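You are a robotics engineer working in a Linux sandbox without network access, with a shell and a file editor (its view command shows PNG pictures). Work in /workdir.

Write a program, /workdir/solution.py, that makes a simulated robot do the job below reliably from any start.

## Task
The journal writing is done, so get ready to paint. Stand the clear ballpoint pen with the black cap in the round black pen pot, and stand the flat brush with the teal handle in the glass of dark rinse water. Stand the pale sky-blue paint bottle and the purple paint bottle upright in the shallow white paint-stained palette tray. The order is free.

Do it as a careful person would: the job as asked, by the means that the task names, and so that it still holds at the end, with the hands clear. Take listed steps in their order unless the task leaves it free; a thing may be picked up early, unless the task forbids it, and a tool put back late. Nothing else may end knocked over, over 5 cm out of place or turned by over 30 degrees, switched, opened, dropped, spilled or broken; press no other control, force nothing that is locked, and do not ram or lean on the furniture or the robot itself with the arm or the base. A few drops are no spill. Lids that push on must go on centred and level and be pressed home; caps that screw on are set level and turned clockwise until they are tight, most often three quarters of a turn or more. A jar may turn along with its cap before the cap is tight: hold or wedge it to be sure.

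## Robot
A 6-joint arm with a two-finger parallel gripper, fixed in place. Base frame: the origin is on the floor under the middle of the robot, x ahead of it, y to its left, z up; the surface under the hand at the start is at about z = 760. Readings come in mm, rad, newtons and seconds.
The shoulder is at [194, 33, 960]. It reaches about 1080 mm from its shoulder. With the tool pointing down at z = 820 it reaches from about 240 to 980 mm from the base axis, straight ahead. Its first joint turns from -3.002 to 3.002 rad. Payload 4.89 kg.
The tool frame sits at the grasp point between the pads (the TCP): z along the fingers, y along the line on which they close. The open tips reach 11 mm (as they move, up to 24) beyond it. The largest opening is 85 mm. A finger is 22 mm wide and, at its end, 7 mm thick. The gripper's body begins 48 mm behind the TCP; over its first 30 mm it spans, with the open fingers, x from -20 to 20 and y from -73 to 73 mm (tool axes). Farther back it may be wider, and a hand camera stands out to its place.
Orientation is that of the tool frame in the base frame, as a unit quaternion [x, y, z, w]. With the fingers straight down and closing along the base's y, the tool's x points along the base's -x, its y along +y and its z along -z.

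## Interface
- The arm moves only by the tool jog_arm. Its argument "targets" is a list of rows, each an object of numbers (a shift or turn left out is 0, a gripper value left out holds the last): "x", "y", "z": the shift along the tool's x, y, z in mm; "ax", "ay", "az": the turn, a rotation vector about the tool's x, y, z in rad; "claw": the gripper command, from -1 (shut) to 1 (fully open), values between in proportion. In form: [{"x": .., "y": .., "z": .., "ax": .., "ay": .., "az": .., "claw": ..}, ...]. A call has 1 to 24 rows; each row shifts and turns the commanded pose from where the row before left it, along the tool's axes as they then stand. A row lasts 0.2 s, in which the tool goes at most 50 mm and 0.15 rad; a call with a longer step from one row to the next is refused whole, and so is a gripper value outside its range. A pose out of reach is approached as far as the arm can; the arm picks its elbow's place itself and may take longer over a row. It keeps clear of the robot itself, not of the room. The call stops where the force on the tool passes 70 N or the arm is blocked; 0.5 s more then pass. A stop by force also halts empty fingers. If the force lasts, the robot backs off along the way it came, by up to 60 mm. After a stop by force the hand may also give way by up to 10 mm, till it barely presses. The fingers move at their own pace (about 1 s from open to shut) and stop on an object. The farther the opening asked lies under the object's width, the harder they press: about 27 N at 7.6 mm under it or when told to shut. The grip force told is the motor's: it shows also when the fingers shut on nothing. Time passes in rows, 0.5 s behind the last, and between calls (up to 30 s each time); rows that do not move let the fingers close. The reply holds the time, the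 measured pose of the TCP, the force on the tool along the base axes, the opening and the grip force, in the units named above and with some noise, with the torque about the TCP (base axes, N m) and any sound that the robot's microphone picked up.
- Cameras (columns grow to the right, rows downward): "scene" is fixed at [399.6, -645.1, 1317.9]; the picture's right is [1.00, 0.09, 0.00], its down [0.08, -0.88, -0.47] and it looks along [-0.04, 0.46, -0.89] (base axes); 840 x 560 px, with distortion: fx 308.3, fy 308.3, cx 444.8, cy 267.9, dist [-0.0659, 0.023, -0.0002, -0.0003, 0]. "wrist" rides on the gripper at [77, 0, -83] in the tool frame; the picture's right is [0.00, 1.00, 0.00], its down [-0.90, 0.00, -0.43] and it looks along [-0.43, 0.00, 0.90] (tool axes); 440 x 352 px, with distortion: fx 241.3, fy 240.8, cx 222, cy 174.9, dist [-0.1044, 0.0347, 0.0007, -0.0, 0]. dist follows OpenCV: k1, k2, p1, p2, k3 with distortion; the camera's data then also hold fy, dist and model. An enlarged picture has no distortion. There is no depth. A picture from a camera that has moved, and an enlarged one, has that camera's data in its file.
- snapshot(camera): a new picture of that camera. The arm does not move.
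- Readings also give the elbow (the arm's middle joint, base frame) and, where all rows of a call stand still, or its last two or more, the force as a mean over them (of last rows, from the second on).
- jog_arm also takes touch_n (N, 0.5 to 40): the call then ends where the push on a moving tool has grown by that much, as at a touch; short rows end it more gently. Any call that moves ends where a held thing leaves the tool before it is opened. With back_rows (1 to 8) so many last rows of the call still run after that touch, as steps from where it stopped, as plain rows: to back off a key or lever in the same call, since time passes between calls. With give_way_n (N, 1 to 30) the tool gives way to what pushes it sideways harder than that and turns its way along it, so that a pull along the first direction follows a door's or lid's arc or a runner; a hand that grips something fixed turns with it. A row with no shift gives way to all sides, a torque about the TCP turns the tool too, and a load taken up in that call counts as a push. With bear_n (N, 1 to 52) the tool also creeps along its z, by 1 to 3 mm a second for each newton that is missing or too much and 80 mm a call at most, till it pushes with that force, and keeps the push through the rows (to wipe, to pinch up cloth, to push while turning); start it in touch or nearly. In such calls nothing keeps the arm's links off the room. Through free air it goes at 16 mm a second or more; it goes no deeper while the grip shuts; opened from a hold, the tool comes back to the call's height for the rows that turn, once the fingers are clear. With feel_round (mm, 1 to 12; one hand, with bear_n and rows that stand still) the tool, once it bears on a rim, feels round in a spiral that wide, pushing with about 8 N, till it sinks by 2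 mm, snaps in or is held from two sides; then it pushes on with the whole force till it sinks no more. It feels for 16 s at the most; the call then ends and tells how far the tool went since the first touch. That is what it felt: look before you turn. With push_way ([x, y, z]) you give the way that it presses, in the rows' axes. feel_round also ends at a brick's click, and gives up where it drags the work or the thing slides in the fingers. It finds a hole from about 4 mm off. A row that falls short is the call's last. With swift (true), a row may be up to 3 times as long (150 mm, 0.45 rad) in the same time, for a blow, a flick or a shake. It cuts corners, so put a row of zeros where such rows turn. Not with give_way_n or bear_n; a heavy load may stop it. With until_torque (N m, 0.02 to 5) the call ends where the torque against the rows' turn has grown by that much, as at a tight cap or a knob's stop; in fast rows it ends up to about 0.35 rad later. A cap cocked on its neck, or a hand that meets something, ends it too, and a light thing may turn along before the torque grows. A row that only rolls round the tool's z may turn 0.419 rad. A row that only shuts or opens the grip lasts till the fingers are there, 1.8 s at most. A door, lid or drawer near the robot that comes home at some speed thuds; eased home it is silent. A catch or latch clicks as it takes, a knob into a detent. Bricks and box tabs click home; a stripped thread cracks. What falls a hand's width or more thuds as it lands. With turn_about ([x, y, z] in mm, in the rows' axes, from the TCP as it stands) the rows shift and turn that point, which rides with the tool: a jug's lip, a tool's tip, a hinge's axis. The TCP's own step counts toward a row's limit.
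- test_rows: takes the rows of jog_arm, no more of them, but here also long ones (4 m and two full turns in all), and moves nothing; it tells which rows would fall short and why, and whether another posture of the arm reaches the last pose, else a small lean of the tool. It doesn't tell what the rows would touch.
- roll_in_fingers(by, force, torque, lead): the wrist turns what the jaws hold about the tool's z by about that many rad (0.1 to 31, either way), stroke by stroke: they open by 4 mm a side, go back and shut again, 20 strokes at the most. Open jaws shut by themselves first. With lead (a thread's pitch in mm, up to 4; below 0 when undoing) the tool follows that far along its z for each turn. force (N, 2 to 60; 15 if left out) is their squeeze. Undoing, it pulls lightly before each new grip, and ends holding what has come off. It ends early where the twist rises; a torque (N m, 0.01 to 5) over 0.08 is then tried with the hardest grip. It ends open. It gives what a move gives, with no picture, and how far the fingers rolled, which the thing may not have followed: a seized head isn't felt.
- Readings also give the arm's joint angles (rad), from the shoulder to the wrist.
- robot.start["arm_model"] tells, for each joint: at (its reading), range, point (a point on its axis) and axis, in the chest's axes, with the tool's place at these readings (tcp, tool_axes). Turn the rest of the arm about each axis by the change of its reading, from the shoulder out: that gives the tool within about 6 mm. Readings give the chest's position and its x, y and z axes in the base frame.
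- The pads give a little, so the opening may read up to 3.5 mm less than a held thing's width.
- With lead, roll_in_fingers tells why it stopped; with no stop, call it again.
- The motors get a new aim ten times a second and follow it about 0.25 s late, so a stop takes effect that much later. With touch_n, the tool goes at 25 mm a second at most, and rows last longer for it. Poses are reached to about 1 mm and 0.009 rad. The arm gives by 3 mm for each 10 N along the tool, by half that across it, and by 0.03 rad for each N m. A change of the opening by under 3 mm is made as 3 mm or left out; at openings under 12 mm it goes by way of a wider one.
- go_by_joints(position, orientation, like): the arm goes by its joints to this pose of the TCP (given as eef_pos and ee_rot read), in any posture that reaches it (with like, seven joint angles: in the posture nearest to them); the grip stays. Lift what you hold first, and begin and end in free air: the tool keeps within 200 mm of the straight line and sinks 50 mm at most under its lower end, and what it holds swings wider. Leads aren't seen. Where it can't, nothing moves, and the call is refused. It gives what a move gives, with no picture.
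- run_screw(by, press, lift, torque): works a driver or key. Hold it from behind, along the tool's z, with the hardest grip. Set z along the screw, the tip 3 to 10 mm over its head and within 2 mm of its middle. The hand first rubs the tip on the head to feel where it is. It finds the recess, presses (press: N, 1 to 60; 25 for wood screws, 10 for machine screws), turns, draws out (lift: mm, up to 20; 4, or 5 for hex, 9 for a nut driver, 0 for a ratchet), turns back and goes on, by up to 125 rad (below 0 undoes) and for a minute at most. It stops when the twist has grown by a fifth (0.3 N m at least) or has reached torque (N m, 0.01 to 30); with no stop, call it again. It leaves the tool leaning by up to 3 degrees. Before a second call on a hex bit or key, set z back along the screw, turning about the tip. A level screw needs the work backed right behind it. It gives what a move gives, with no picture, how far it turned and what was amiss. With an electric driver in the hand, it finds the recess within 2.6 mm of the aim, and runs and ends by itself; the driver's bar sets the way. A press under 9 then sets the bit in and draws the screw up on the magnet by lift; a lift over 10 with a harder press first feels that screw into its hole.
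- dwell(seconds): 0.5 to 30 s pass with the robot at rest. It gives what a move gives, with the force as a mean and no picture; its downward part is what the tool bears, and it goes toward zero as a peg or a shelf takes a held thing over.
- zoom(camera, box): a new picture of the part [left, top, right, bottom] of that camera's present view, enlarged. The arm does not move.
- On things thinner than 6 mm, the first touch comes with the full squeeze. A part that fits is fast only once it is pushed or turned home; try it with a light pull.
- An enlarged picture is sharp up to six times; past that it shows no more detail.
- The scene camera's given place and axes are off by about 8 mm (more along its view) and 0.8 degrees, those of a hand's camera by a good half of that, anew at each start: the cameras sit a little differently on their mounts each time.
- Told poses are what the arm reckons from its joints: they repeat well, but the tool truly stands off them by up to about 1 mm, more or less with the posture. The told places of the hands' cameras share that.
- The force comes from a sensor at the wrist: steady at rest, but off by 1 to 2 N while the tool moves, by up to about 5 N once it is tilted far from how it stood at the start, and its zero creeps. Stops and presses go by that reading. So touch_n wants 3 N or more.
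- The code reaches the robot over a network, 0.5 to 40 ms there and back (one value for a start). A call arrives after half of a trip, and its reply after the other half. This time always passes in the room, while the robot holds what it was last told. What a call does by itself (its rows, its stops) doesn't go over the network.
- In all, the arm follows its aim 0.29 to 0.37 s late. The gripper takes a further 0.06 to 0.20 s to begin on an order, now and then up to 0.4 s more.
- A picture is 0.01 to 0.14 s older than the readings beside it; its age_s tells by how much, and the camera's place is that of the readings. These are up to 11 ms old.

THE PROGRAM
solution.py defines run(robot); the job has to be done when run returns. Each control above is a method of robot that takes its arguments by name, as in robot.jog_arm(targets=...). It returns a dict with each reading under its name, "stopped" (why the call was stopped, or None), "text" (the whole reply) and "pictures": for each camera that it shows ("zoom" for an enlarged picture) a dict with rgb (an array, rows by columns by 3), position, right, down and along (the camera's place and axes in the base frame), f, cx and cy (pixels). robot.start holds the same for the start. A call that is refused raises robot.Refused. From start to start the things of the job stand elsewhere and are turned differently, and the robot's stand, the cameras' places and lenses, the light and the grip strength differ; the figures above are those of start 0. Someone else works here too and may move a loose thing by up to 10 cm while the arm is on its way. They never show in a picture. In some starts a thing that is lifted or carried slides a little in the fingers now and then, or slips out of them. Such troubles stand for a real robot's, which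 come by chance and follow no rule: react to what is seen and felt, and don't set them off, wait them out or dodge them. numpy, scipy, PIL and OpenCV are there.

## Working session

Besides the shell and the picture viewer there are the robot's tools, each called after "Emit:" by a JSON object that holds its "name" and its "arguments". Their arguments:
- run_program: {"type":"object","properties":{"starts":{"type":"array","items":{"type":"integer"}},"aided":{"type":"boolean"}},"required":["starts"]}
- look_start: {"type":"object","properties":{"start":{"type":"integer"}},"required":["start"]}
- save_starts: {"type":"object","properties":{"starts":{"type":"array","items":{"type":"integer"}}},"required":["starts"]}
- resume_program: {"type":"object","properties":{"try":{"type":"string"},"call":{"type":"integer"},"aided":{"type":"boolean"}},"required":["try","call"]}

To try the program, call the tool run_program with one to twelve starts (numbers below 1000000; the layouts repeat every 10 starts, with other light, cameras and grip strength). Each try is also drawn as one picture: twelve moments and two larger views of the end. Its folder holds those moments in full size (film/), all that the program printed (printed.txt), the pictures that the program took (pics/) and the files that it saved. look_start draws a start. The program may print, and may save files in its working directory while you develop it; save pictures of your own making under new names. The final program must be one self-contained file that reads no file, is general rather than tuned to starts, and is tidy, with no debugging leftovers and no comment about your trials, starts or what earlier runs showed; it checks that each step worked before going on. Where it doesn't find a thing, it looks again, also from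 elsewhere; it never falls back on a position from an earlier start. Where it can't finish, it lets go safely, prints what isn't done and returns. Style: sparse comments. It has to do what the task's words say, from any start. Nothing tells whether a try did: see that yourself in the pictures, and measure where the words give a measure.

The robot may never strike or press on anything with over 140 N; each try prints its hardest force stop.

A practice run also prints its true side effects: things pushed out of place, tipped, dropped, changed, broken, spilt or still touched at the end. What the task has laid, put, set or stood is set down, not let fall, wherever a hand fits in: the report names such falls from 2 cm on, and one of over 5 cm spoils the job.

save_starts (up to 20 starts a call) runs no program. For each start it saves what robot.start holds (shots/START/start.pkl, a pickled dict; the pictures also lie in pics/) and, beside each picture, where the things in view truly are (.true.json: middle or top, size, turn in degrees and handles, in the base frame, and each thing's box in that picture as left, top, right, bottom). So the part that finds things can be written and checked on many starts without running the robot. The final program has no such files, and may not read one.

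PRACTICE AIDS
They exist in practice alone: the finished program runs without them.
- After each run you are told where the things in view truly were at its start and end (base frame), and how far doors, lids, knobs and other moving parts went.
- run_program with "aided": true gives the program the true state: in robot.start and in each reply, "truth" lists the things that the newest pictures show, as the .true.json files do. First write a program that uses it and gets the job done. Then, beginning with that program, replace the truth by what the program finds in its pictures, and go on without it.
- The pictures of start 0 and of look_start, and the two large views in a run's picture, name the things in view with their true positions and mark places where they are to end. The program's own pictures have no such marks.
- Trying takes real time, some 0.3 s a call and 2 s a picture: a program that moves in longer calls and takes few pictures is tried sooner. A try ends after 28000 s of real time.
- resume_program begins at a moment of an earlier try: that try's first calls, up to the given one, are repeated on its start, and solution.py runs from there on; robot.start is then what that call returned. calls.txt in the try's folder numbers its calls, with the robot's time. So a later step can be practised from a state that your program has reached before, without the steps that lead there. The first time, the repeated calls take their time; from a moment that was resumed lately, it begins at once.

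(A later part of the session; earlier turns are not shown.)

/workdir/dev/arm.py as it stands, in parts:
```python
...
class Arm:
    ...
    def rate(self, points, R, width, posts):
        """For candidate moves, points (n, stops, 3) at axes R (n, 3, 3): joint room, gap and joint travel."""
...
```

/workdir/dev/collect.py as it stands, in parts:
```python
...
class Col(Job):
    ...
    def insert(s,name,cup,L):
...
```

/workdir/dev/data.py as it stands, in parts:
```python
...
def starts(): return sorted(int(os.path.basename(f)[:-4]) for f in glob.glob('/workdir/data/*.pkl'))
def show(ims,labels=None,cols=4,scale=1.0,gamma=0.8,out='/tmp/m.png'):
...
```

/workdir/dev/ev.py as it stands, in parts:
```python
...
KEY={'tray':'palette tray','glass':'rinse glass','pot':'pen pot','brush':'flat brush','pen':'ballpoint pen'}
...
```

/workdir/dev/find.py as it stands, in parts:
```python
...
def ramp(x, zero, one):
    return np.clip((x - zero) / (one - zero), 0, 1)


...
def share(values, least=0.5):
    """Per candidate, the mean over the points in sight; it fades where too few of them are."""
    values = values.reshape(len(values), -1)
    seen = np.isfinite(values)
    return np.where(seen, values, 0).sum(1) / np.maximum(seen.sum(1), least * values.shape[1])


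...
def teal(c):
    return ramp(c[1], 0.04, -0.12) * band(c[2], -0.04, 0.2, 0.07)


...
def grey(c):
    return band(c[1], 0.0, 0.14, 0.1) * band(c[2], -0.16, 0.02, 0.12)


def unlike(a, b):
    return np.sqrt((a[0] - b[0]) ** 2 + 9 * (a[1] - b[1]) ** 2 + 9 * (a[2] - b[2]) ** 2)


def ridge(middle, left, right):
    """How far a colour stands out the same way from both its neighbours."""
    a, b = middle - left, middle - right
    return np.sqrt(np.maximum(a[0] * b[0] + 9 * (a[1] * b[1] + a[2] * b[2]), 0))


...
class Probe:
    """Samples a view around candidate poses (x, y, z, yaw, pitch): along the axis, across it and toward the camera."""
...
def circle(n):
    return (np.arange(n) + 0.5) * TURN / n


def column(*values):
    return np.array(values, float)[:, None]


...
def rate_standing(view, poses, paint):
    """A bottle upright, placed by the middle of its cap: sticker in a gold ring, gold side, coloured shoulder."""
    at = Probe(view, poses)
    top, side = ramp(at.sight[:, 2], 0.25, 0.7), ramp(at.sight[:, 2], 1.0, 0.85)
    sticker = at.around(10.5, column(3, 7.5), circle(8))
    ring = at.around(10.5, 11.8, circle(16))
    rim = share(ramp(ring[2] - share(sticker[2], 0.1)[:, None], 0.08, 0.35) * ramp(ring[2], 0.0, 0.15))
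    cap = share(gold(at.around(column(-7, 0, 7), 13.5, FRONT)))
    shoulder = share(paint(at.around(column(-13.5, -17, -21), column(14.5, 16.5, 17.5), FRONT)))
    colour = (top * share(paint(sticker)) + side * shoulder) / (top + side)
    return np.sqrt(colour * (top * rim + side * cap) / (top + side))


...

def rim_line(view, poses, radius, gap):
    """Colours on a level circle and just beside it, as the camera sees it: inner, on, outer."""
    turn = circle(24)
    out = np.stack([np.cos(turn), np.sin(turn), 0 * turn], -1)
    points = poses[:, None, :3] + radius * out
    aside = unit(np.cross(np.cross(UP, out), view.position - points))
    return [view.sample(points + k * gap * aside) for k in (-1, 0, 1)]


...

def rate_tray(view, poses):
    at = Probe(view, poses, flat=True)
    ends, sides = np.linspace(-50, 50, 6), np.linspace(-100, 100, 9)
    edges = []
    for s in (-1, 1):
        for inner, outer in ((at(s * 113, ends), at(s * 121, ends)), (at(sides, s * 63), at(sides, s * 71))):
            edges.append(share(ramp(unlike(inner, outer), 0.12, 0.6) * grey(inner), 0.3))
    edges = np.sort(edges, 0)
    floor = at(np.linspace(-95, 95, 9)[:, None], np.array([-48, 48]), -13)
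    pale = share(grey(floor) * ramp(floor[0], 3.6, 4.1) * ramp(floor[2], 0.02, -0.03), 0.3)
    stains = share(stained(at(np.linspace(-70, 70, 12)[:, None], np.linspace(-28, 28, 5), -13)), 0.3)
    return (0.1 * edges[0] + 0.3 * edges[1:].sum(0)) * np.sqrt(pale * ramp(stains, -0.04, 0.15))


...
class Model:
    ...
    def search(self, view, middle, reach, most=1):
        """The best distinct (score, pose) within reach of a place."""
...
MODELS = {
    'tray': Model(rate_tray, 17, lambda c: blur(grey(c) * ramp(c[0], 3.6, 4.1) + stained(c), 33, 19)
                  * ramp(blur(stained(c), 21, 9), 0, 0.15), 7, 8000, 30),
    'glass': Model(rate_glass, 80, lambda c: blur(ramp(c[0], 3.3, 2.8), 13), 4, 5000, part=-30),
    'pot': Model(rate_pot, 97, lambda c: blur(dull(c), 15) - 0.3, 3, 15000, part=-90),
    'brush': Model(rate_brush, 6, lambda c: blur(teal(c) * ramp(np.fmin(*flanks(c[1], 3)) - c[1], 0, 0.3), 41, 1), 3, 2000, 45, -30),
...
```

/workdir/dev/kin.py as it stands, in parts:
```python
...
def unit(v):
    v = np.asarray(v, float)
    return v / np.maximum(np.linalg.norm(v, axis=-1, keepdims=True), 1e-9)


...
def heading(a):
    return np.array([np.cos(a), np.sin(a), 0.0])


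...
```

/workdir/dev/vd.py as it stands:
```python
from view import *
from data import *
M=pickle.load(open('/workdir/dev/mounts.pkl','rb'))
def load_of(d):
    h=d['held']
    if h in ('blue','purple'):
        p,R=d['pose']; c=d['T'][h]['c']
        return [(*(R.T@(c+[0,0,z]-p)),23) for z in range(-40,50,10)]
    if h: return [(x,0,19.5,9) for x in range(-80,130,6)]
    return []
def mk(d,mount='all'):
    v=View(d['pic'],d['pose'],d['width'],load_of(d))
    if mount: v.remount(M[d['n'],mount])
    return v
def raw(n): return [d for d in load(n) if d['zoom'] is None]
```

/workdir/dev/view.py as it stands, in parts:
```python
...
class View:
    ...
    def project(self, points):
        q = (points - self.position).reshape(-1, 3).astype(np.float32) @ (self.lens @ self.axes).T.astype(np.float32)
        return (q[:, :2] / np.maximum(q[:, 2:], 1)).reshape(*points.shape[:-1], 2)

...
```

View /tmp/m.png

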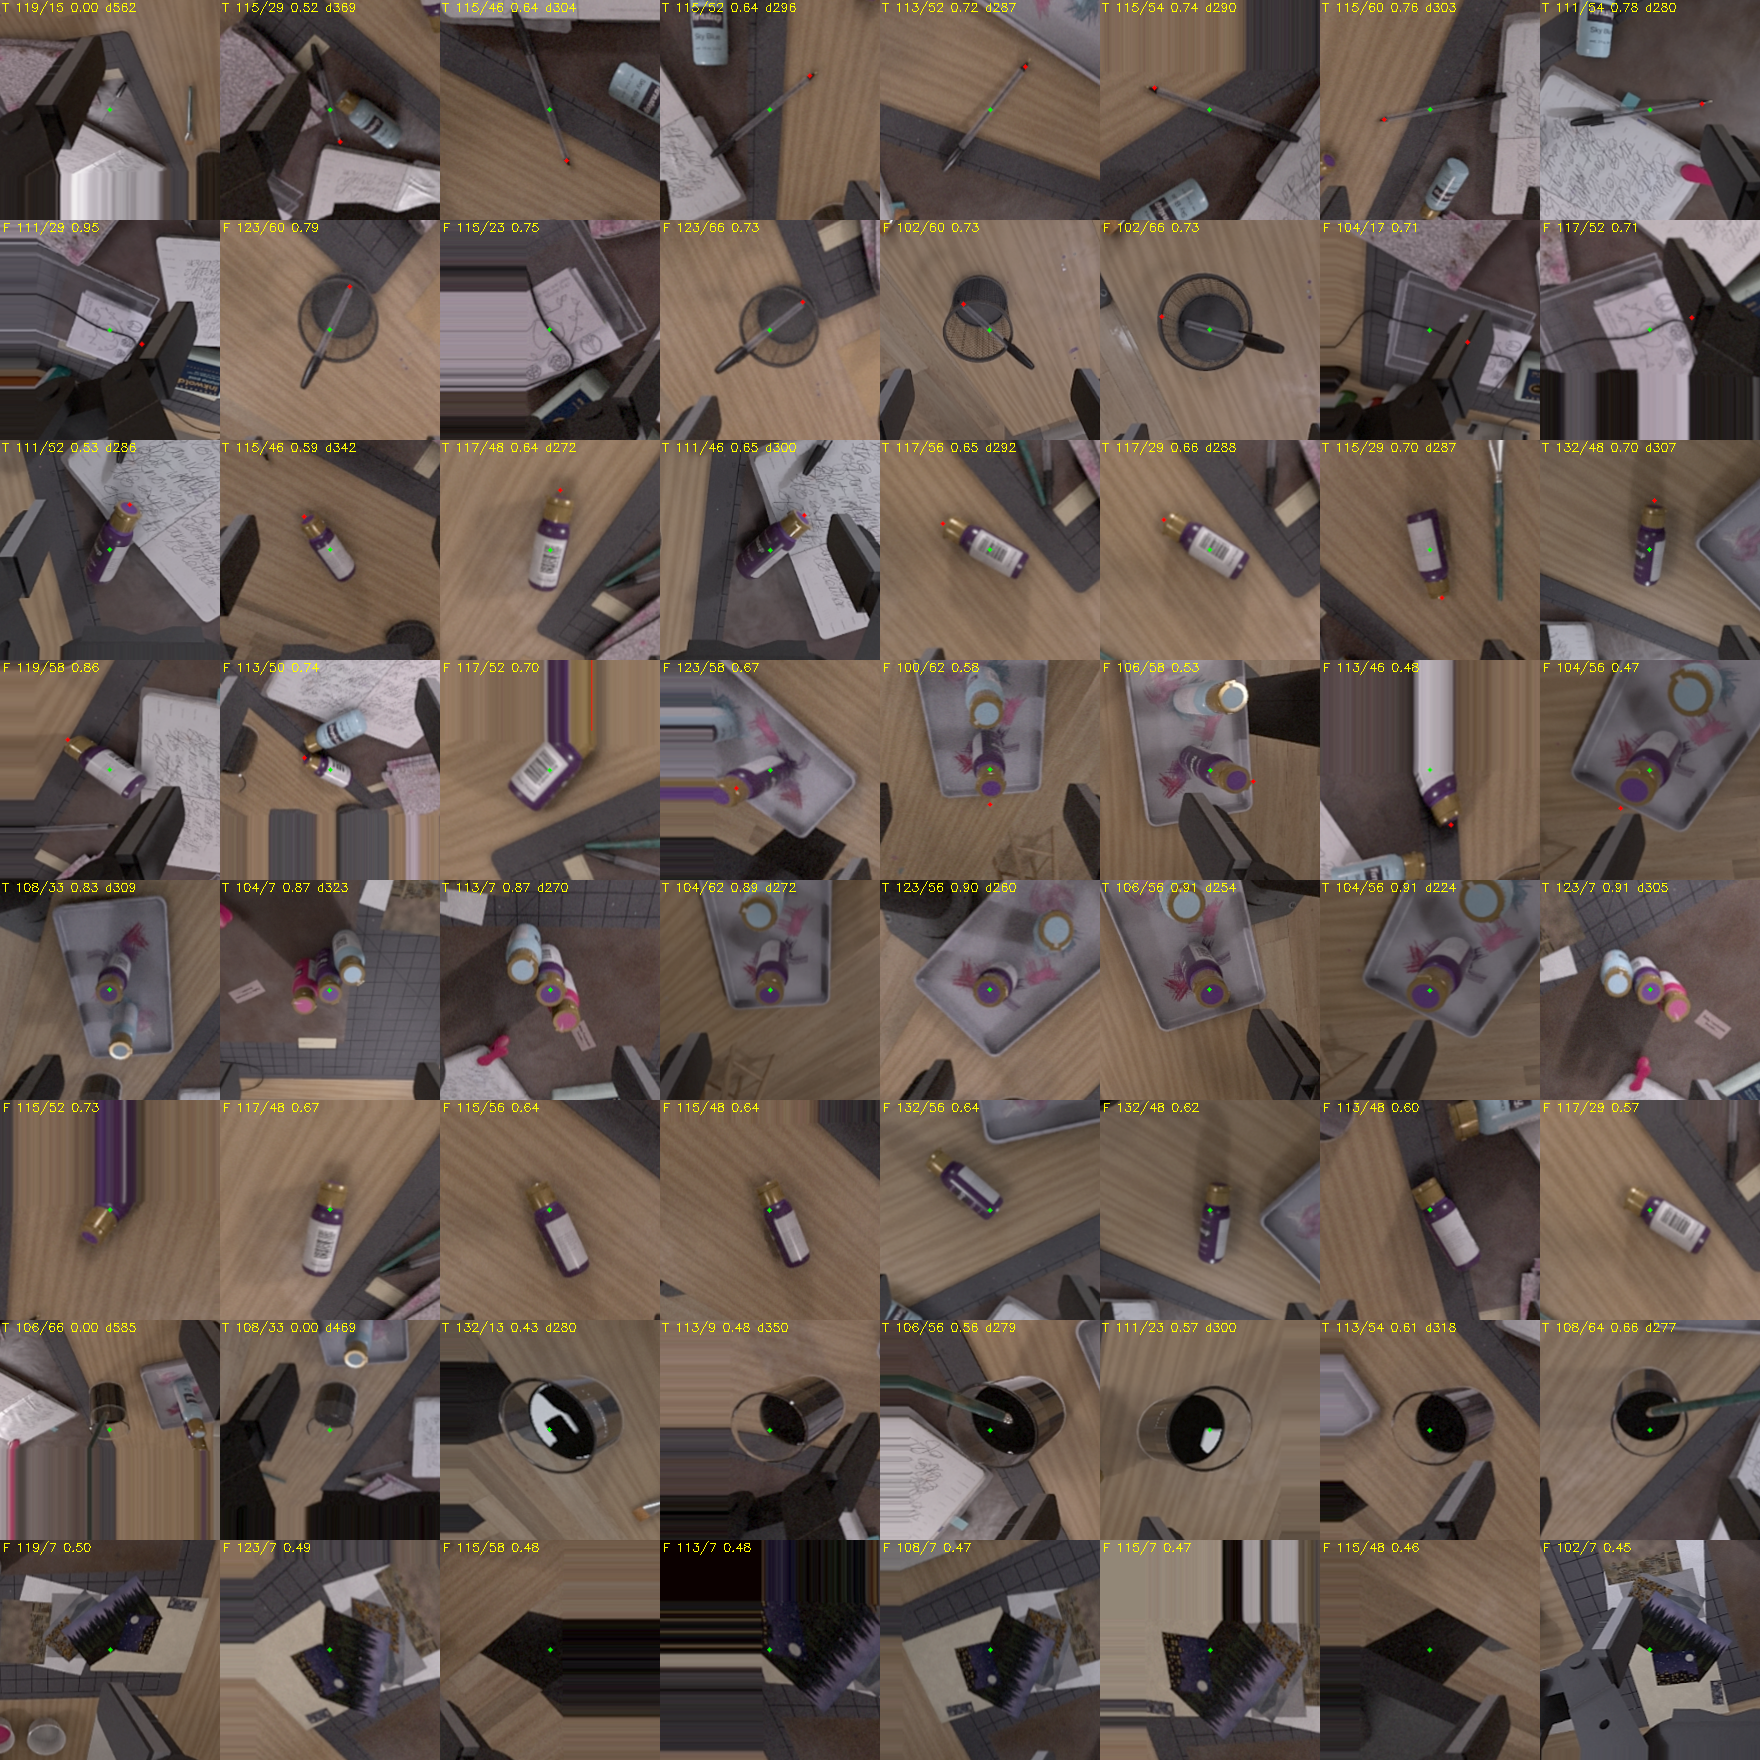

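```bash
cd /workdir/dev; cat > /tmp/c.py <<'E'
from ev import *
ims=[];L=[]
for n in (100,104,108,123):
  for d in raw(n):
    if d['tag'] in('in:rinse glass','in:pen pot'):
        name='glass' if 'glass' in d['tag'] else 'pot'; v=mk(d); c=d['T'][KEY[name]]['c']; im=v.rgb.copy()
        t=circle(48)
        for z,r,col in ((840,37.5,(0,255,0)),(810,33,(255,0,0))) if name=='glass' else ((855,39,(0,255,0)),):
            for q in v.project(np.c_[c[0]+r*np.cos(t),c[1]+r*np.sin(t),0*t+z]): cv2.circle(im,tuple(q.round().astype(int).tolist()),1,col,-1)
        cs,_=cv2.findContours(v.free.astype('u1'),cv2.RETR_LIST,cv2.CHAIN_APPROX_NONE); cv2.drawContours(im,cs,-1,(0,0,255),1)
        ims.append(im[:270]); L.append(d['id']+f" cam z{v.position[2]:.0f}")
show(ims,L,4,1,0.7)
E
PYTHONPATH=. python3 /tmp/c.py
```

```text
Traceback (most recent call last):
  File "/tmp/c.py", line 1, in <module>
    from ev import *
  File "/workdir/dev/ev.py", line 2, in <module>
    from vd import *
  File "/workdir/dev/vd.py", line 1, in <module>
    from view import *
  File "/workdir/dev/view.py", line 2, in <module>
    import cv2
ModuleNotFoundError: No module named 'cv2'
```

View /tmp/m.png

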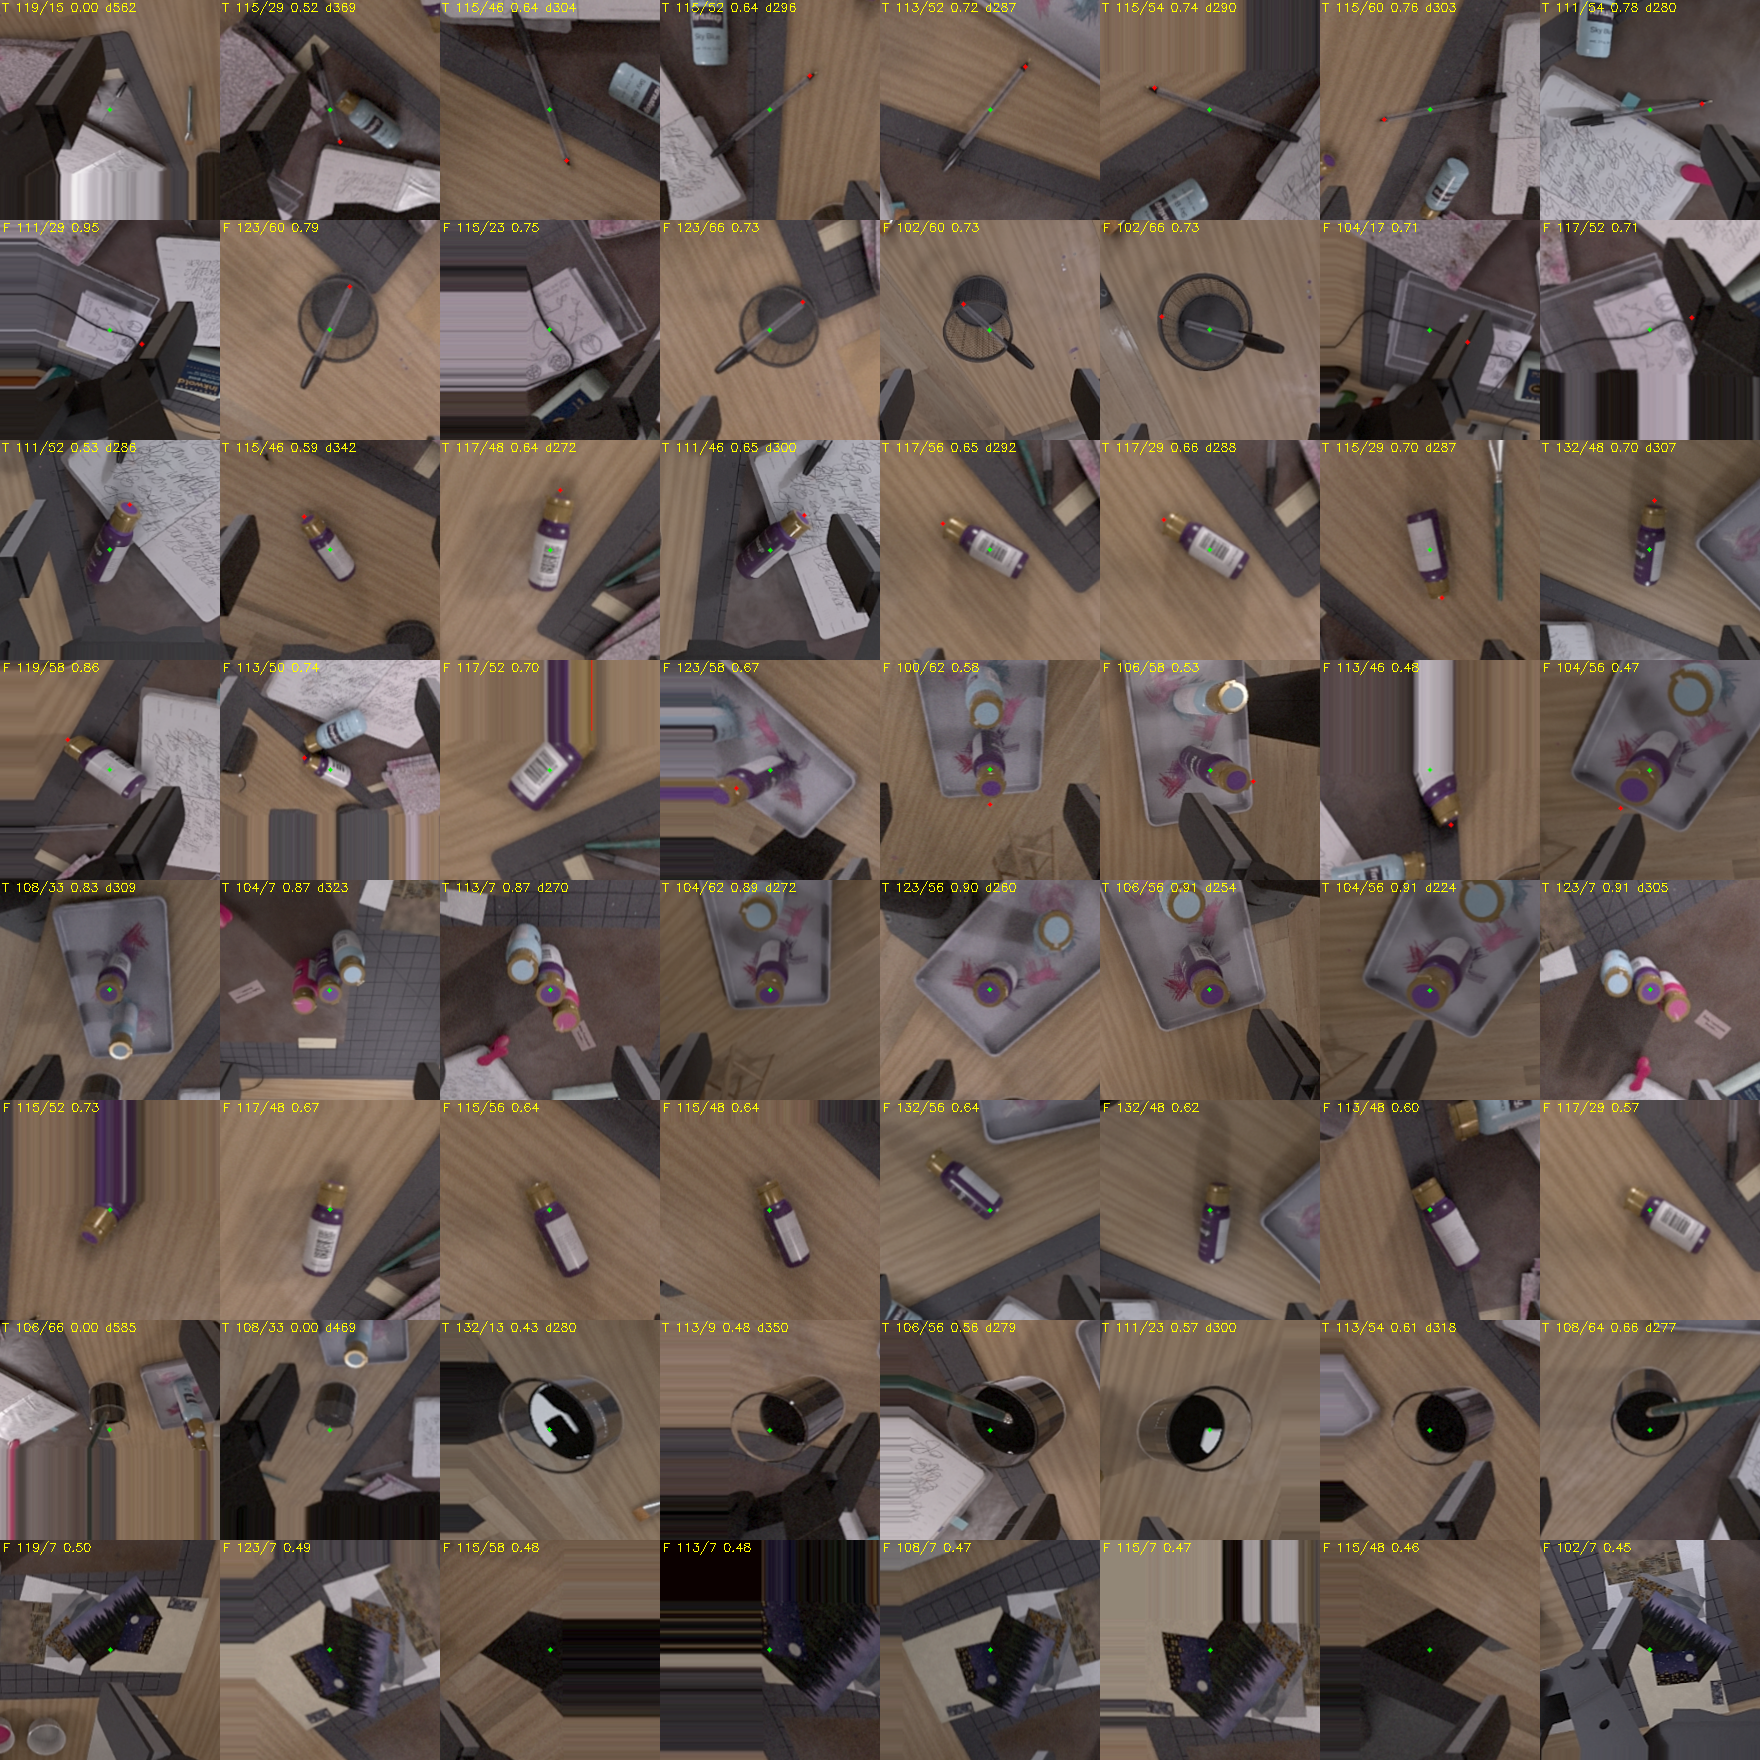

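```bash
cd /workdir/dev; sed -i '1i import sys; sys.path.insert(0,"/workdir/dev")' /tmp/c.py; python3 /tmp/c.py
```

```text
(no output)
```

View /tmp/m.png

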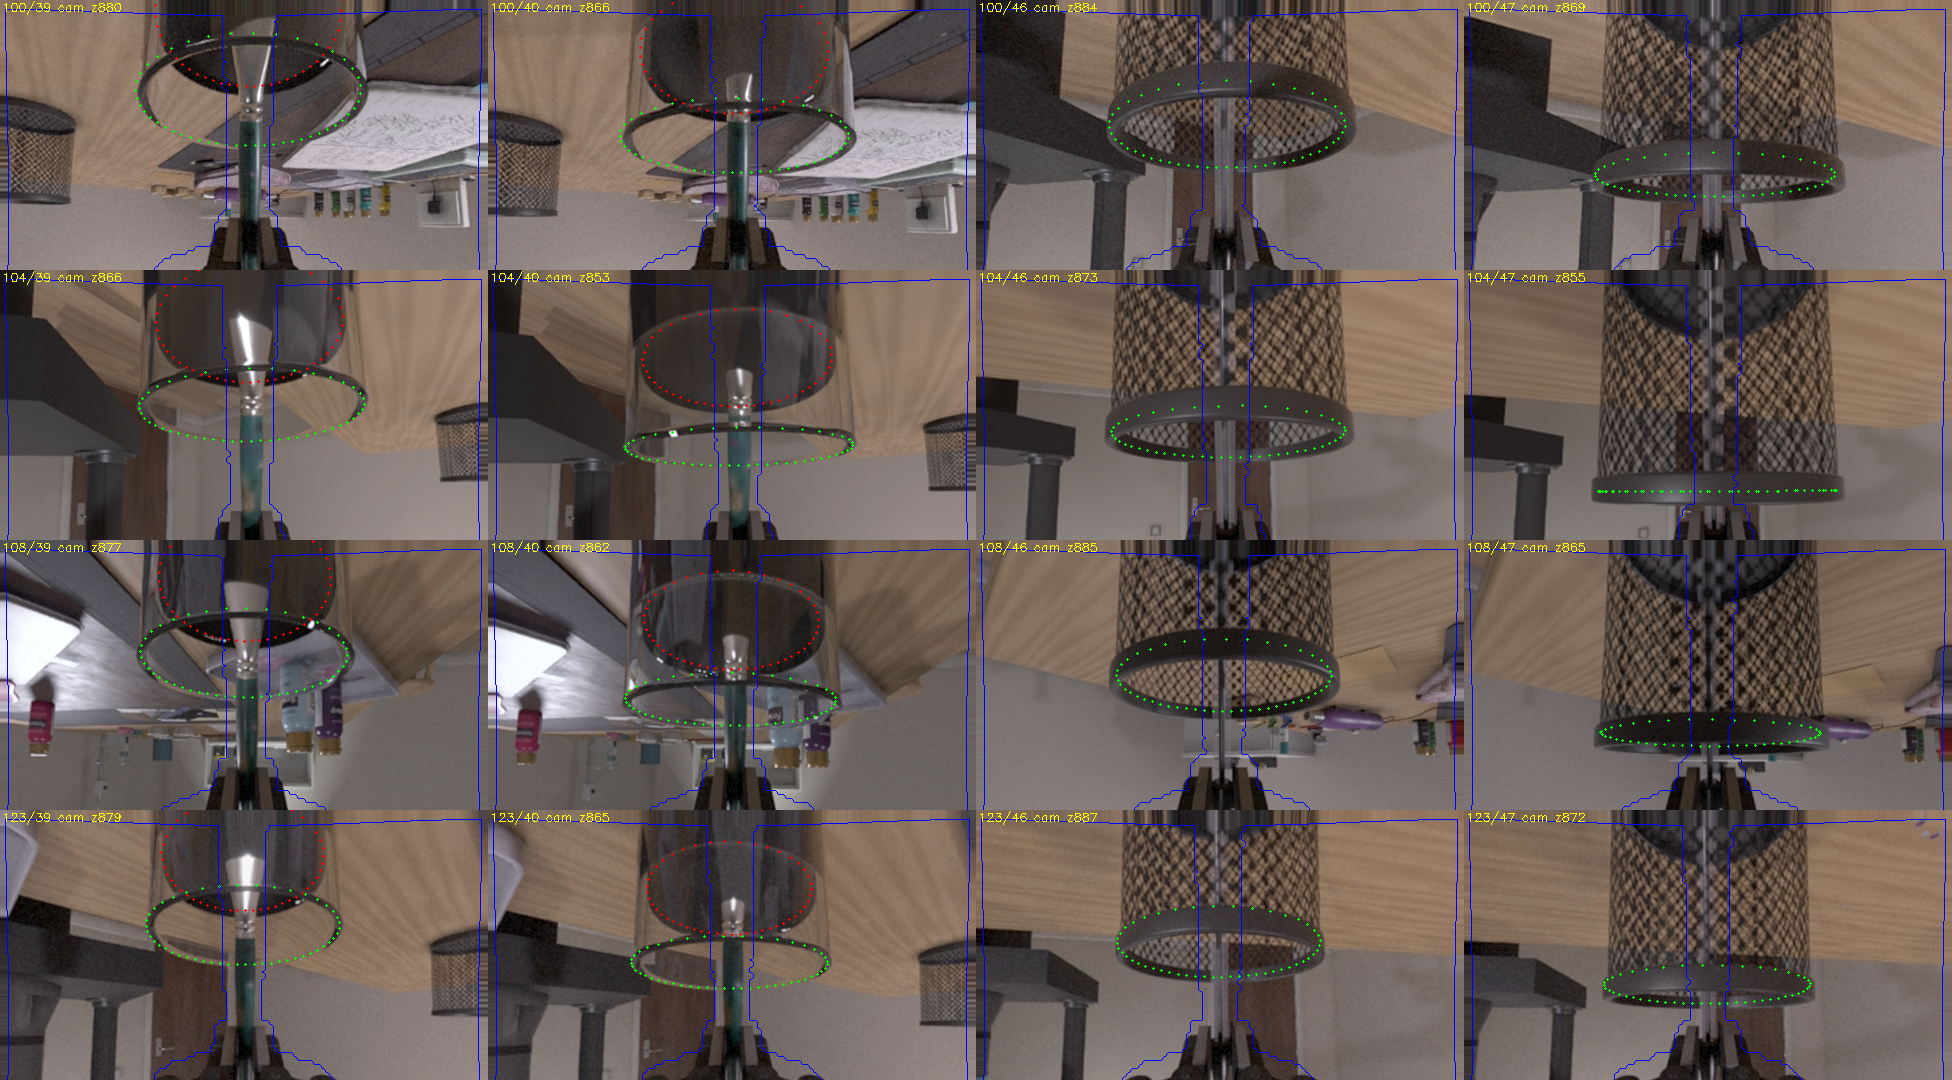

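```bash
cd /workdir/dev; python3 - <<'E'
s=open('find.py').read()
s=s.replace("    return np.sqrt(colour * (top * rim + side * cap) / (top + side))","    return np.sqrt(colour * (top * rim ** 2 + side * cap) / (top + side))")
s=s.replace('''def rate_tray(''','''def rate_flanks(view, poses, radius, depths):
    """A dark upright vessel seen from close beside it: both its edges stand out."""
    at = Probe(view, poses)
    edge = radius / np.sqrt(max(1 - (radius / np.linalg.norm((view.position - poses[:, :3].mean(0))[:2])) ** 2, 0.3))
    sides = []
    for s in (-1, 1):
        inner, outer = (at(-column(*depths), s * (edge + np.array(offsets))).mean(-1) for offsets in ((-3, -5, -7, -9), (4, 6, 8)))
        sides.append(share(ramp(unlike(inner, outer), 0.1, 0.4) * ramp(inner[0], 4.4, 4.1)))
    return np.sqrt(sides[0] * sides[1])


def rate_tray(''')
open('find.py','w').write(s)
E
cat > /tmp/c.py <<'E'
import sys; sys.path.insert(0,"/workdir/dev")
from ev import *
import itertools
def grid(*axes): return np.array(list(itertools.product(*axes)), float).T
for n in (100,102,104,106,108,123):
  D=raw(n)
  for d in D:
    if d['tag'] in('in:rinse glass','in:pen pot'):
        name='glass' if 'glass' in d['tag'] else 'pot'; v=mk(d); c=d['T'][KEY[name]]['c']; m=MODELS[name]
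        rad,dep=(40,range(3,40,5)) if name=='pot' else (34,range(30,46,3))
        def chk(off):
            x,y=grid(range(-6,7,2),range(-6,7,2)); P=np.c_[x+c[0]+off[0],y+c[1]+off[1],0*x+m.height,0*x,0*x+np.pi/2]
            return rate_flanks(v,P,rad,dep).max()
        print(d['id'],name,round(chk((0,0)),2),[round(max(chk(r*heading(a)) for a in circle(12)),2) for r in (20,30,50,80)],end=' | ')
  print()
def lean(name,cup,views):
    floor,rad,tip={'pen':(769,34,72),'brush':(771,31,100)}[name]
    x,y,a=grid(range(-36,37,4),range(-36,37,4),circle(90)); k=(np.hypot(x,y)<rad+2)&(x*np.cos(a)+y*np.sin(a)<0); x,y,a=x[k],y[k],a[k]
    T=np.c_[cup[0]+x,cup[1]+y,0*x+floor]; u=unit(T-(cup[:3]+rad*np.c_[np.cos(a),np.sin(a),0*a]))
    P=np.c_[T-tip*u,np.arctan2(u[:,1],u[:,0]),np.arcsin(u[:,2])]
    S=[MODELS[name].rate(v,P) for v in views]; return [round(float(s.max()),2) for s in S],round(float(np.min(S,0).max()),2),len(P)
for n in starts():
    D=raw(n); o=[]
    for name,cup in (('pen','pot'),('brush','glass')):
      for tag in ('look1:','look:'):
        S=[d for d in D if d['tag']==tag+KEY[cup]]
        if S:
            V=[mk(d) for d in S]; p=MODELS[cup].search(V[0],S[0]['T'][KEY[cup]]['c'],100)[0][1]
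            o.append((name,tag,lean(name,p,V)[:2]))
    print(n,o)
E
python3 /tmp/c.py; export OMP_NUM_THREADS=1 OPENBLAS_NUM_THREADS=1; python3 ev.py blue,purple survey,look
```

```text
100/39 glass 1.0 [np.float64(1.0), np.float64(0.99), np.float64(0.63), np.float64(0.41)] | 100/40 glass 1.0 [np.float64(1.0), np.float64(0.98), np.float64(0.81), np.float64(0.5)] | 100/46 pot 0.97 [np.float64(0.9), np.float64(0.87), np.float64(0.8), np.float64(0.75)] | 100/47 pot 0.92 [np.float64(0.82), np.float64(0.83), np.float64(0.71), np.float64(0.51)] | 
102/39 glass 1.0 [np.float64(1.0), np.float64(1.0), np.float64(0.47), np.float64(0.04)] | 102/40 glass 1.0 [np.float64(1.0), np.float64(0.88), np.float64(0.59), np.float64(0.56)] | 102/46 pot 1.0 [np.float64(0.88), np.float64(0.75), np.float64(0.67), np.float64(0.51)] | 102/47 pot 0.99 [np.float64(0.89), np.float64(0.86), np.float64(0.72), np.float64(0.59)] | 
104/39 glass 1.0 [np.float64(0.97), np.float64(0.91), np.float64(0.56), np.float64(0.47)] | 104/40 glass 1.0 [np.float64(0.98), np.float64(0.95), np.float64(0.71), np.float64(0.66)] | 104/46 pot 1.0 [np.float64(0.72), np.float64(0.72), np.float64(0.69), np.float64(0.53)] | 104/47 pot 1.0 [np.float64(0.66), np.float64(0.83), np.float64(0.83), np.float64(0.57)] | 
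106/39 glass 0.99 [np.float64(0.97), np.float64(0.98), np.float64(0.59), np.float64(0.26)] | 106/40 glass 1.0 [np.float64(1.0), np.float64(0.85), np.float64(0.88), np.float64(0.33)] | 106/46 pot 1.0 [np.float64(0.89), np.float64(0.82), np.float64(0.61), np.float64(0.68)] | 106/47 pot 1.0 [np.float64(0.81), np.float64(0.78), np.float64(0.64), np.float64(0.46)] | 
108/39 glass 1.0 [np.float64(1.0), np.float64(0.99), np.float64(0.68), np.float64(0.85)] | 108/40 glass 1.0 [np.float64(1.0), np.float64(0.95), np.float64(1.0), np.float64(0.69)] | 108/46 pot 1.0 [np.float64(0.86), np.float64(0.72), np.float64(0.66), np.float64(0.5)] | 108/47 pot 1.0 [np.float64(0.8), np.float64(0.8), np.float64(0.65), np.float64(0.6)] | 
123/39 glass 1.0 [np.float64(1.0), np.float64(1.0), np.float64(0.55), np.float64(0.07)] | 123/40 glass 1.0 [np.float64(1.0), np.float64(1.0), np.float64(0.91), np.float64(0.49)] | 123/46 pot 1.0 [np.float64(0.85), np.float64(0.85), np.float64(0.65), np.float64(0.66)] | 123/47 pot 1.0 [np.float64(0.8), np.float64(0.75), np.float64(0.54), np.float64(0.43)] | 
100 [('pen', 'look1:', ([0.36, 0.46], 0.29)), ('pen', 'look:', ([0.22], 0.22)), ('brush', 'look1:', ([0.66, 0.73], 0.65)), ('brush', 'look:', ([0.18], 0.18))]
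102 [('pen', 'look1:', ([0.63, 0.55], 0.55)), ('pen', 'look:', ([0.16], 0.16)), ('brush', 'look1:', ([0.06, 0.05], 0.04)), ('brush', 'look:', ([0.22], 0.22))]
104 [('pen', 'look1:', ([0.51, 0.48], 0.47)), ('pen', 'look:', ([0.05], 0.05)), ('brush', 'look1:', ([0.62, 0.6], 0.59)), ('brush', 'look:', ([0.09], 0.09))]
106 [('pen', 'look1:', ([0.18, 0.22], 0.06)), ('pen', 'look:', ([0.0], 0.0)), ('brush', 'look1:', ([0.7, 0.71], 0.66)), ('brush', 'look:', ([0.2], 0.2))]
108 [('pen', 'look1:', ([0.54, 0.44], 0.44)), ('pen', 'look:', ([0.14], 0.14)), ('brush', 'look1:', ([0.57, 0.62], 0.47)), ('brush', 'look:', ([0.17], 0.17))]
111 [('pen', 'look:', ([0.03], 0.03)), ('brush', 'look:', ([0.07], 0.07))]
113 [('pen', 'look:', ([0.14], 0.14)), ('brush', 'look:', ([0.21], 0.21))]
115 [('pen', 'look:', ([0.08], 0.08)), ('brush', 'look:', ([0.2], 0.2))]
117 [('pen', 'look:', ([0.0], 0.0)), ('brush', 'look:', ([0.15], 0.15))]
119 [('pen', 'look:', ([0.12], 0.12)), ('brush', 'look:', ([0.24], 0.24))]
123 [('pen', 'look1:', ([0.56, 0.58], 0.56)), ('pen', 'look:', ([0.17], 0.17)), ('brush', 'look1:', ([0.56, 0.6], 0.52)), ('brush', 'look:', ([0.19], 0.19))]
132 [('pen', 'look:', ([0.0], 0.0)), ('brush', 'look:', ([0.2], 0.2))]
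== blue 348 views, mean time 0.03
  near 37 scores [0.58 0.67 0.83 0.9  1.  ] err [0.5 1.6 1.9] [0.8 2.  3. ] [0. 0. 0.]
  far 29 scores [0.41 0.48 0.59 0.67 0.89] err [0.8 2.8 6.8] [2.1 5.8 6.7] [0. 0. 0.]
  false [0.   0.31 0.4  0.46]
== purple 348 views, mean time 0.03
  near 32 scores [0.8  0.86 0.91 0.94 1.  ] err [0.6 1.9 2.2] [1.2 2.3 3.3] [0. 0. 0.]
  far 25 scores [0.43 0.47 0.62 0.68 0.89] err [0.9 2.9 7. ] [1.7 5.5 6.3] [0. 0. 0.]
  false [0.15 0.41 0.47 0.74]
```

```bash
cd /workdir/dev; cat > /tmp/c.py <<'E'
import sys; sys.path.insert(0,"/workdir/dev")
from ev import *
ims=[];L=[]
for n in (100,102,104,106,108,123):
    for d in raw(n):
        if d['tag']=='look1:pen pot':
            v=mk(d); T=d['T']; c=T['ballpoint pen']['c']; u=unit(c-T['pen cap']['c']); pot=T['pen pot']['c']
            tip=c+72*u; x=c+u*(857-c[2])/u[2]
            print(d['id'],(tip-pot*[1,1,0]).round(),np.hypot(*(tip-pot)[:2]).round(),(x-pot*[1,1,0]).round(),np.hypot(*(x-pot)[:2]).round())
            px=v.project(np.array([pot]))[0]; im=cv2.getRectSubPix(v.rgb,(170,170),tuple(map(float,px))); ims.append(cv2.resize(im,None,fx=1.8,fy=1.8,interpolation=cv2.INTER_CUBIC)); L.append(d['id'])
show(ims,L,6,1,0.7)
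E
python3 /tmp/c.py
```

```text
100/60 [ 33. -10. 764.] 35.0 [-29.  12. 857.] 31.0
100/66 [ 33. -10. 764.] 35.0 [-29.  12. 857.] 31.0
102/60 [-29.  22. 765.] 36.0 [ 22. -22. 857.] 31.0
102/66 [-29.  22. 765.] 36.0 [ 22. -22. 857.] 31.0
104/60 [ 32. -17. 764.] 36.0 [-26.  15. 857.] 30.0
104/66 [ 32. -17. 764.] 36.0 [-26.  15. 857.] 30.0
106/60 [ 35.   8. 765.] 36.0 [-30.  -5. 857.] 31.0
106/66 [ 35.   8. 765.] 36.0 [-30.  -5. 857.] 31.0
108/60 [-28.  22. 764.] 36.0 [ 23. -21. 857.] 32.0
108/66 [-28.  22. 764.] 36.0 [ 23. -21. 857.] 32.0
123/60 [ 36.   8. 767.] 37.0 [-32.  -2. 857.] 32.0
123/66 [ 36.   8. 767.] 37.0 [-32.  -2. 857.] 32.0
```

View /tmp/m.png

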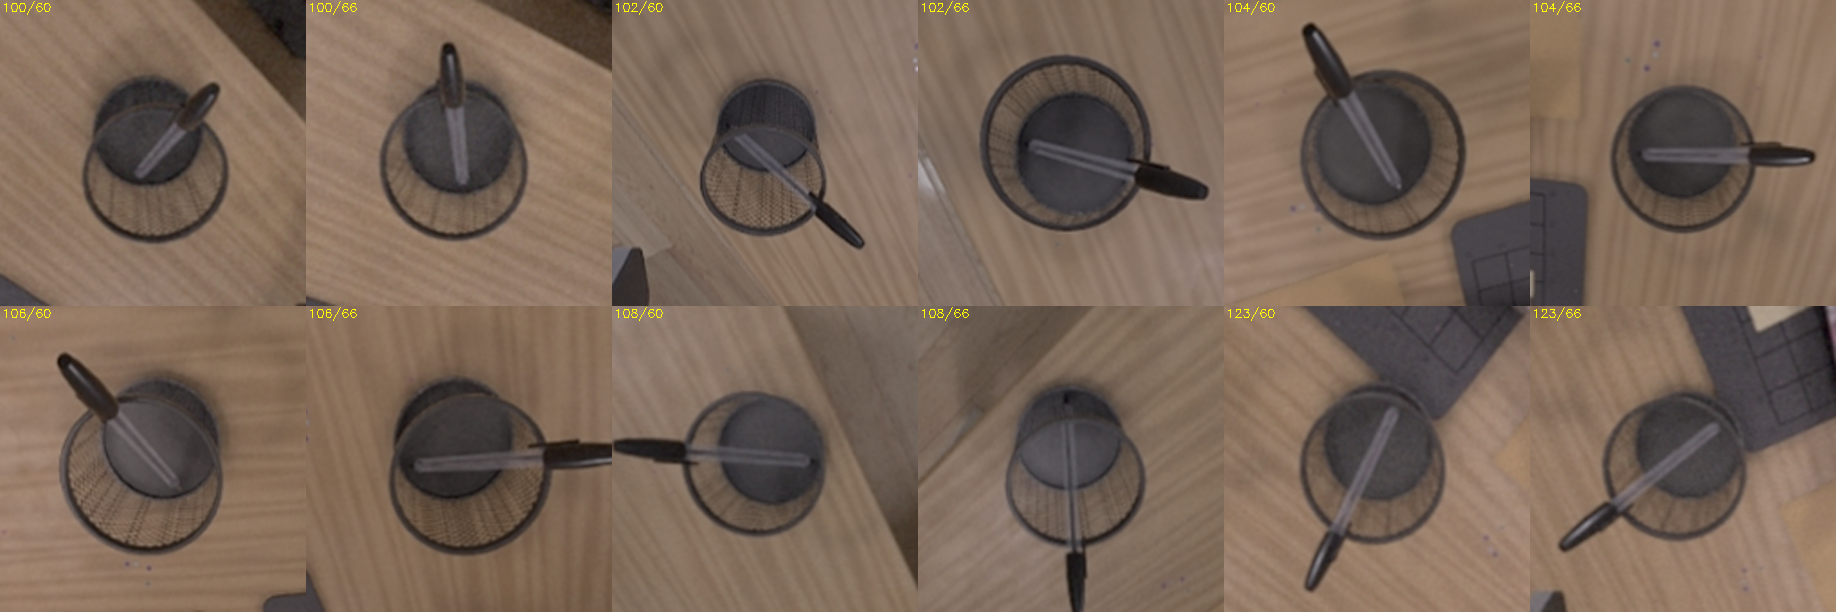

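```bash
cd /workdir/dev; python3 - <<'E'
s=open('find.py').read()
s=s.replace('''def rim_line(''','''def rate_leaning_pen(view, poses):
    at = Probe(view, poses)
    along = np.linspace(-87, -61, 5)
    dark = at(along[:, None], np.array([-2.5, 0, 2.5]))[0].min(-1)
    cap = share(ramp(np.minimum(at(along, -10)[0], at(along, 10)[0]) - dark, 0.0, 0.4))
    along = np.linspace(-42, 48, 10)
    barrel = (at(along, -2) + at(along, 2)) / 2
    return 0.4 * cap + 0.6 * share(ramp(ridge(barrel, at(along, -7), at(along, 7)), 0.05, 0.25) * grey(barrel))


def rate_leaning_brush(view, poses):
    at = Probe(view, poses)
    along = np.linspace(-92, 25, 12)
    middle = at(along)
    return share(teal(middle) * ramp(np.fmax(at(along, -9)[1], at(along, 9)[1]) - middle[1], 0.0, 0.2))


def rim_line(''')
open('find.py','w').write(s)
E
cat > /tmp/c.py <<'E'
import sys; sys.path.insert(0,"/workdir/dev")
from ev import *
import itertools
def grid(*axes): return np.array(list(itertools.product(*axes)), float).T
def lean(name,cup,views):
    floor,rad,tip,rate={'pen':(766,32,72,rate_leaning_pen),'brush':(769,30,100,rate_leaning_brush)}[name]
    x,y,a=grid(range(-40,41,4),range(-40,41,4),circle(90)); k=(np.hypot(x,y)<rad+8)&(x*np.cos(a)+y*np.sin(a)<0); x,y,a=x[k],y[k],a[k]
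    T=np.c_[cup[0]+x,cup[1]+y,0*x+floor]; u=unit(T-(cup[:3]+rad*np.c_[np.cos(a),np.sin(a),0*a]))
    P=np.c_[T-tip*u,np.arctan2(u[:,1],u[:,0]),np.arcsin(u[:,2])]
    S=[rate(v,P) for v in views]; return [round(float(s.max()),2) for s in S],round(float(np.min(S,0).max()),2),len(P)
for n in starts():
    D=raw(n); o=[]
    for name,cup in (('pen','pot'),('brush','glass')):
      for tag in ('look1:','look:'):
        S=[d for d in D if d['tag']==tag+KEY[cup]]
        if S:
            V=[mk(d) for d in S]; p=MODELS[cup].search(V[0],S[0]['T'][KEY[cup]]['c'],100)[0][1]
            o.append((name,tag,lean(name,p,V)[:2]))
    print(n,o)
E
python3 /tmp/c.py
```

```text
100 [('pen', 'look1:', ([0.93, 0.98], 0.93)), ('pen', 'look:', ([0.64], 0.64)), ('brush', 'look1:', ([1.0, 1.0], 1.0)), ('brush', 'look:', ([0.16], 0.16))]
102 [('pen', 'look1:', ([0.98, 1.0], 0.98)), ('pen', 'look:', ([0.7], 0.7)), ('brush', 'look1:', ([0.04, 0.03], 0.02)), ('brush', 'look:', ([0.11], 0.11))]
104 [('pen', 'look1:', ([1.0, 1.0], 1.0)), ('pen', 'look:', ([0.53], 0.53)), ('brush', 'look1:', ([0.97, 0.94], 0.94)), ('brush', 'look:', ([0.09], 0.09))]
106 [('pen', 'look1:', ([0.94, 0.96], 0.94)), ('pen', 'look:', ([0.28], 0.28)), ('brush', 'look1:', ([1.0, 1.0], 1.0)), ('brush', 'look:', ([0.11], 0.11))]
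108 [('pen', 'look1:', ([0.99, 0.77], 0.77)), ('pen', 'look:', ([0.5], 0.5)), ('brush', 'look1:', ([1.0, 1.0], 0.98)), ('brush', 'look:', ([0.16], 0.16))]
111 [('pen', 'look:', ([0.37], 0.37)), ('brush', 'look:', ([0.04], 0.04))]
113 [('pen', 'look:', ([0.54], 0.54)), ('brush', 'look:', ([0.16], 0.16))]
115 [('pen', 'look:', ([0.43], 0.43)), ('brush', 'look:', ([0.19], 0.19))]
117 [('pen', 'look:', ([0.29], 0.29)), ('brush', 'look:', ([0.13], 0.13))]
119 [('pen', 'look:', ([0.78], 0.78)), ('brush', 'look:', ([0.17], 0.17))]
123 [('pen', 'look1:', ([1.0, 1.0], 1.0)), ('pen', 'look:', ([0.39], 0.39)), ('brush', 'look1:', ([1.0, 0.96], 0.96)), ('brush', 'look:', ([0.13], 0.13))]
132 [('pen', 'look:', ([0.43], 0.43)), ('brush', 'look:', ([0.12], 0.12))]
```

```bash
cd /workdir/dev; python3 - <<'E'
s=open('find.py').read()
s=s.replace("along = np.linspace(-87, -61, 5)","along = np.linspace(-88, -66, 5)")
s=s.replace("    return 0.4 * cap + 0.6 * share(ramp(ridge(barrel, at(along, -7), at(along, 7)), 0.05, 0.25) * grey(barrel))","    return np.sqrt(cap) * share(ramp(ridge(barrel, at(along, -7), at(along, 7)), 0.05, 0.25) * grey(barrel))")
open('find.py','w').write(s)
E
sed -i 's/np.sin(a)<0)/np.sin(a)<-20)/' /tmp/c.py; python3 /tmp/c.py
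```

```text
100 [('pen', 'look1:', ([0.96, 1.0], 0.93)), ('pen', 'look:', ([0.23], 0.23)), ('brush', 'look1:', ([1.0, 1.0], 1.0)), ('brush', 'look:', ([0.13], 0.13))]
102 [('pen', 'look1:', ([0.96, 1.0], 0.96)), ('pen', 'look:', ([0.09], 0.09)), ('brush', 'look1:', ([0.04, 0.03], 0.02)), ('brush', 'look:', ([0.11], 0.11))]
104 [('pen', 'look1:', ([1.0, 1.0], 1.0)), ('pen', 'look:', ([0.12], 0.12)), ('brush', 'look1:', ([0.97, 0.94], 0.94)), ('brush', 'look:', ([0.09], 0.09))]
106 [('pen', 'look1:', ([0.9, 0.93], 0.9)), ('pen', 'look:', ([0.05], 0.05)), ('brush', 'look1:', ([1.0, 1.0], 1.0)), ('brush', 'look:', ([0.11], 0.11))]
108 [('pen', 'look1:', ([0.98, 0.61], 0.61)), ('pen', 'look:', ([0.14], 0.14)), ('brush', 'look1:', ([1.0, 1.0], 0.98)), ('brush', 'look:', ([0.11], 0.11))]
111 [('pen', 'look:', ([0.05], 0.05)), ('brush', 'look:', ([0.04], 0.04))]
113 [('pen', 'look:', ([0.22], 0.22)), ('brush', 'look:', ([0.16], 0.16))]
115 [('pen', 'look:', ([0.18], 0.18)), ('brush', 'look:', ([0.19], 0.19))]
117 [('pen', 'look:', ([0.05], 0.05)), ('brush', 'look:', ([0.13], 0.13))]
119 [('pen', 'look:', ([0.18], 0.18)), ('brush', 'look:', ([0.14], 0.14))]
123 [('pen', 'look1:', ([1.0, 1.0], 1.0)), ('pen', 'look:', ([0.17], 0.17)), ('brush', 'look1:', ([1.0, 0.96], 0.96)), ('brush', 'look:', ([0.13], 0.13))]
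132 [('pen', 'look:', ([0.06], 0.06)), ('brush', 'look:', ([0.11], 0.11))]
```

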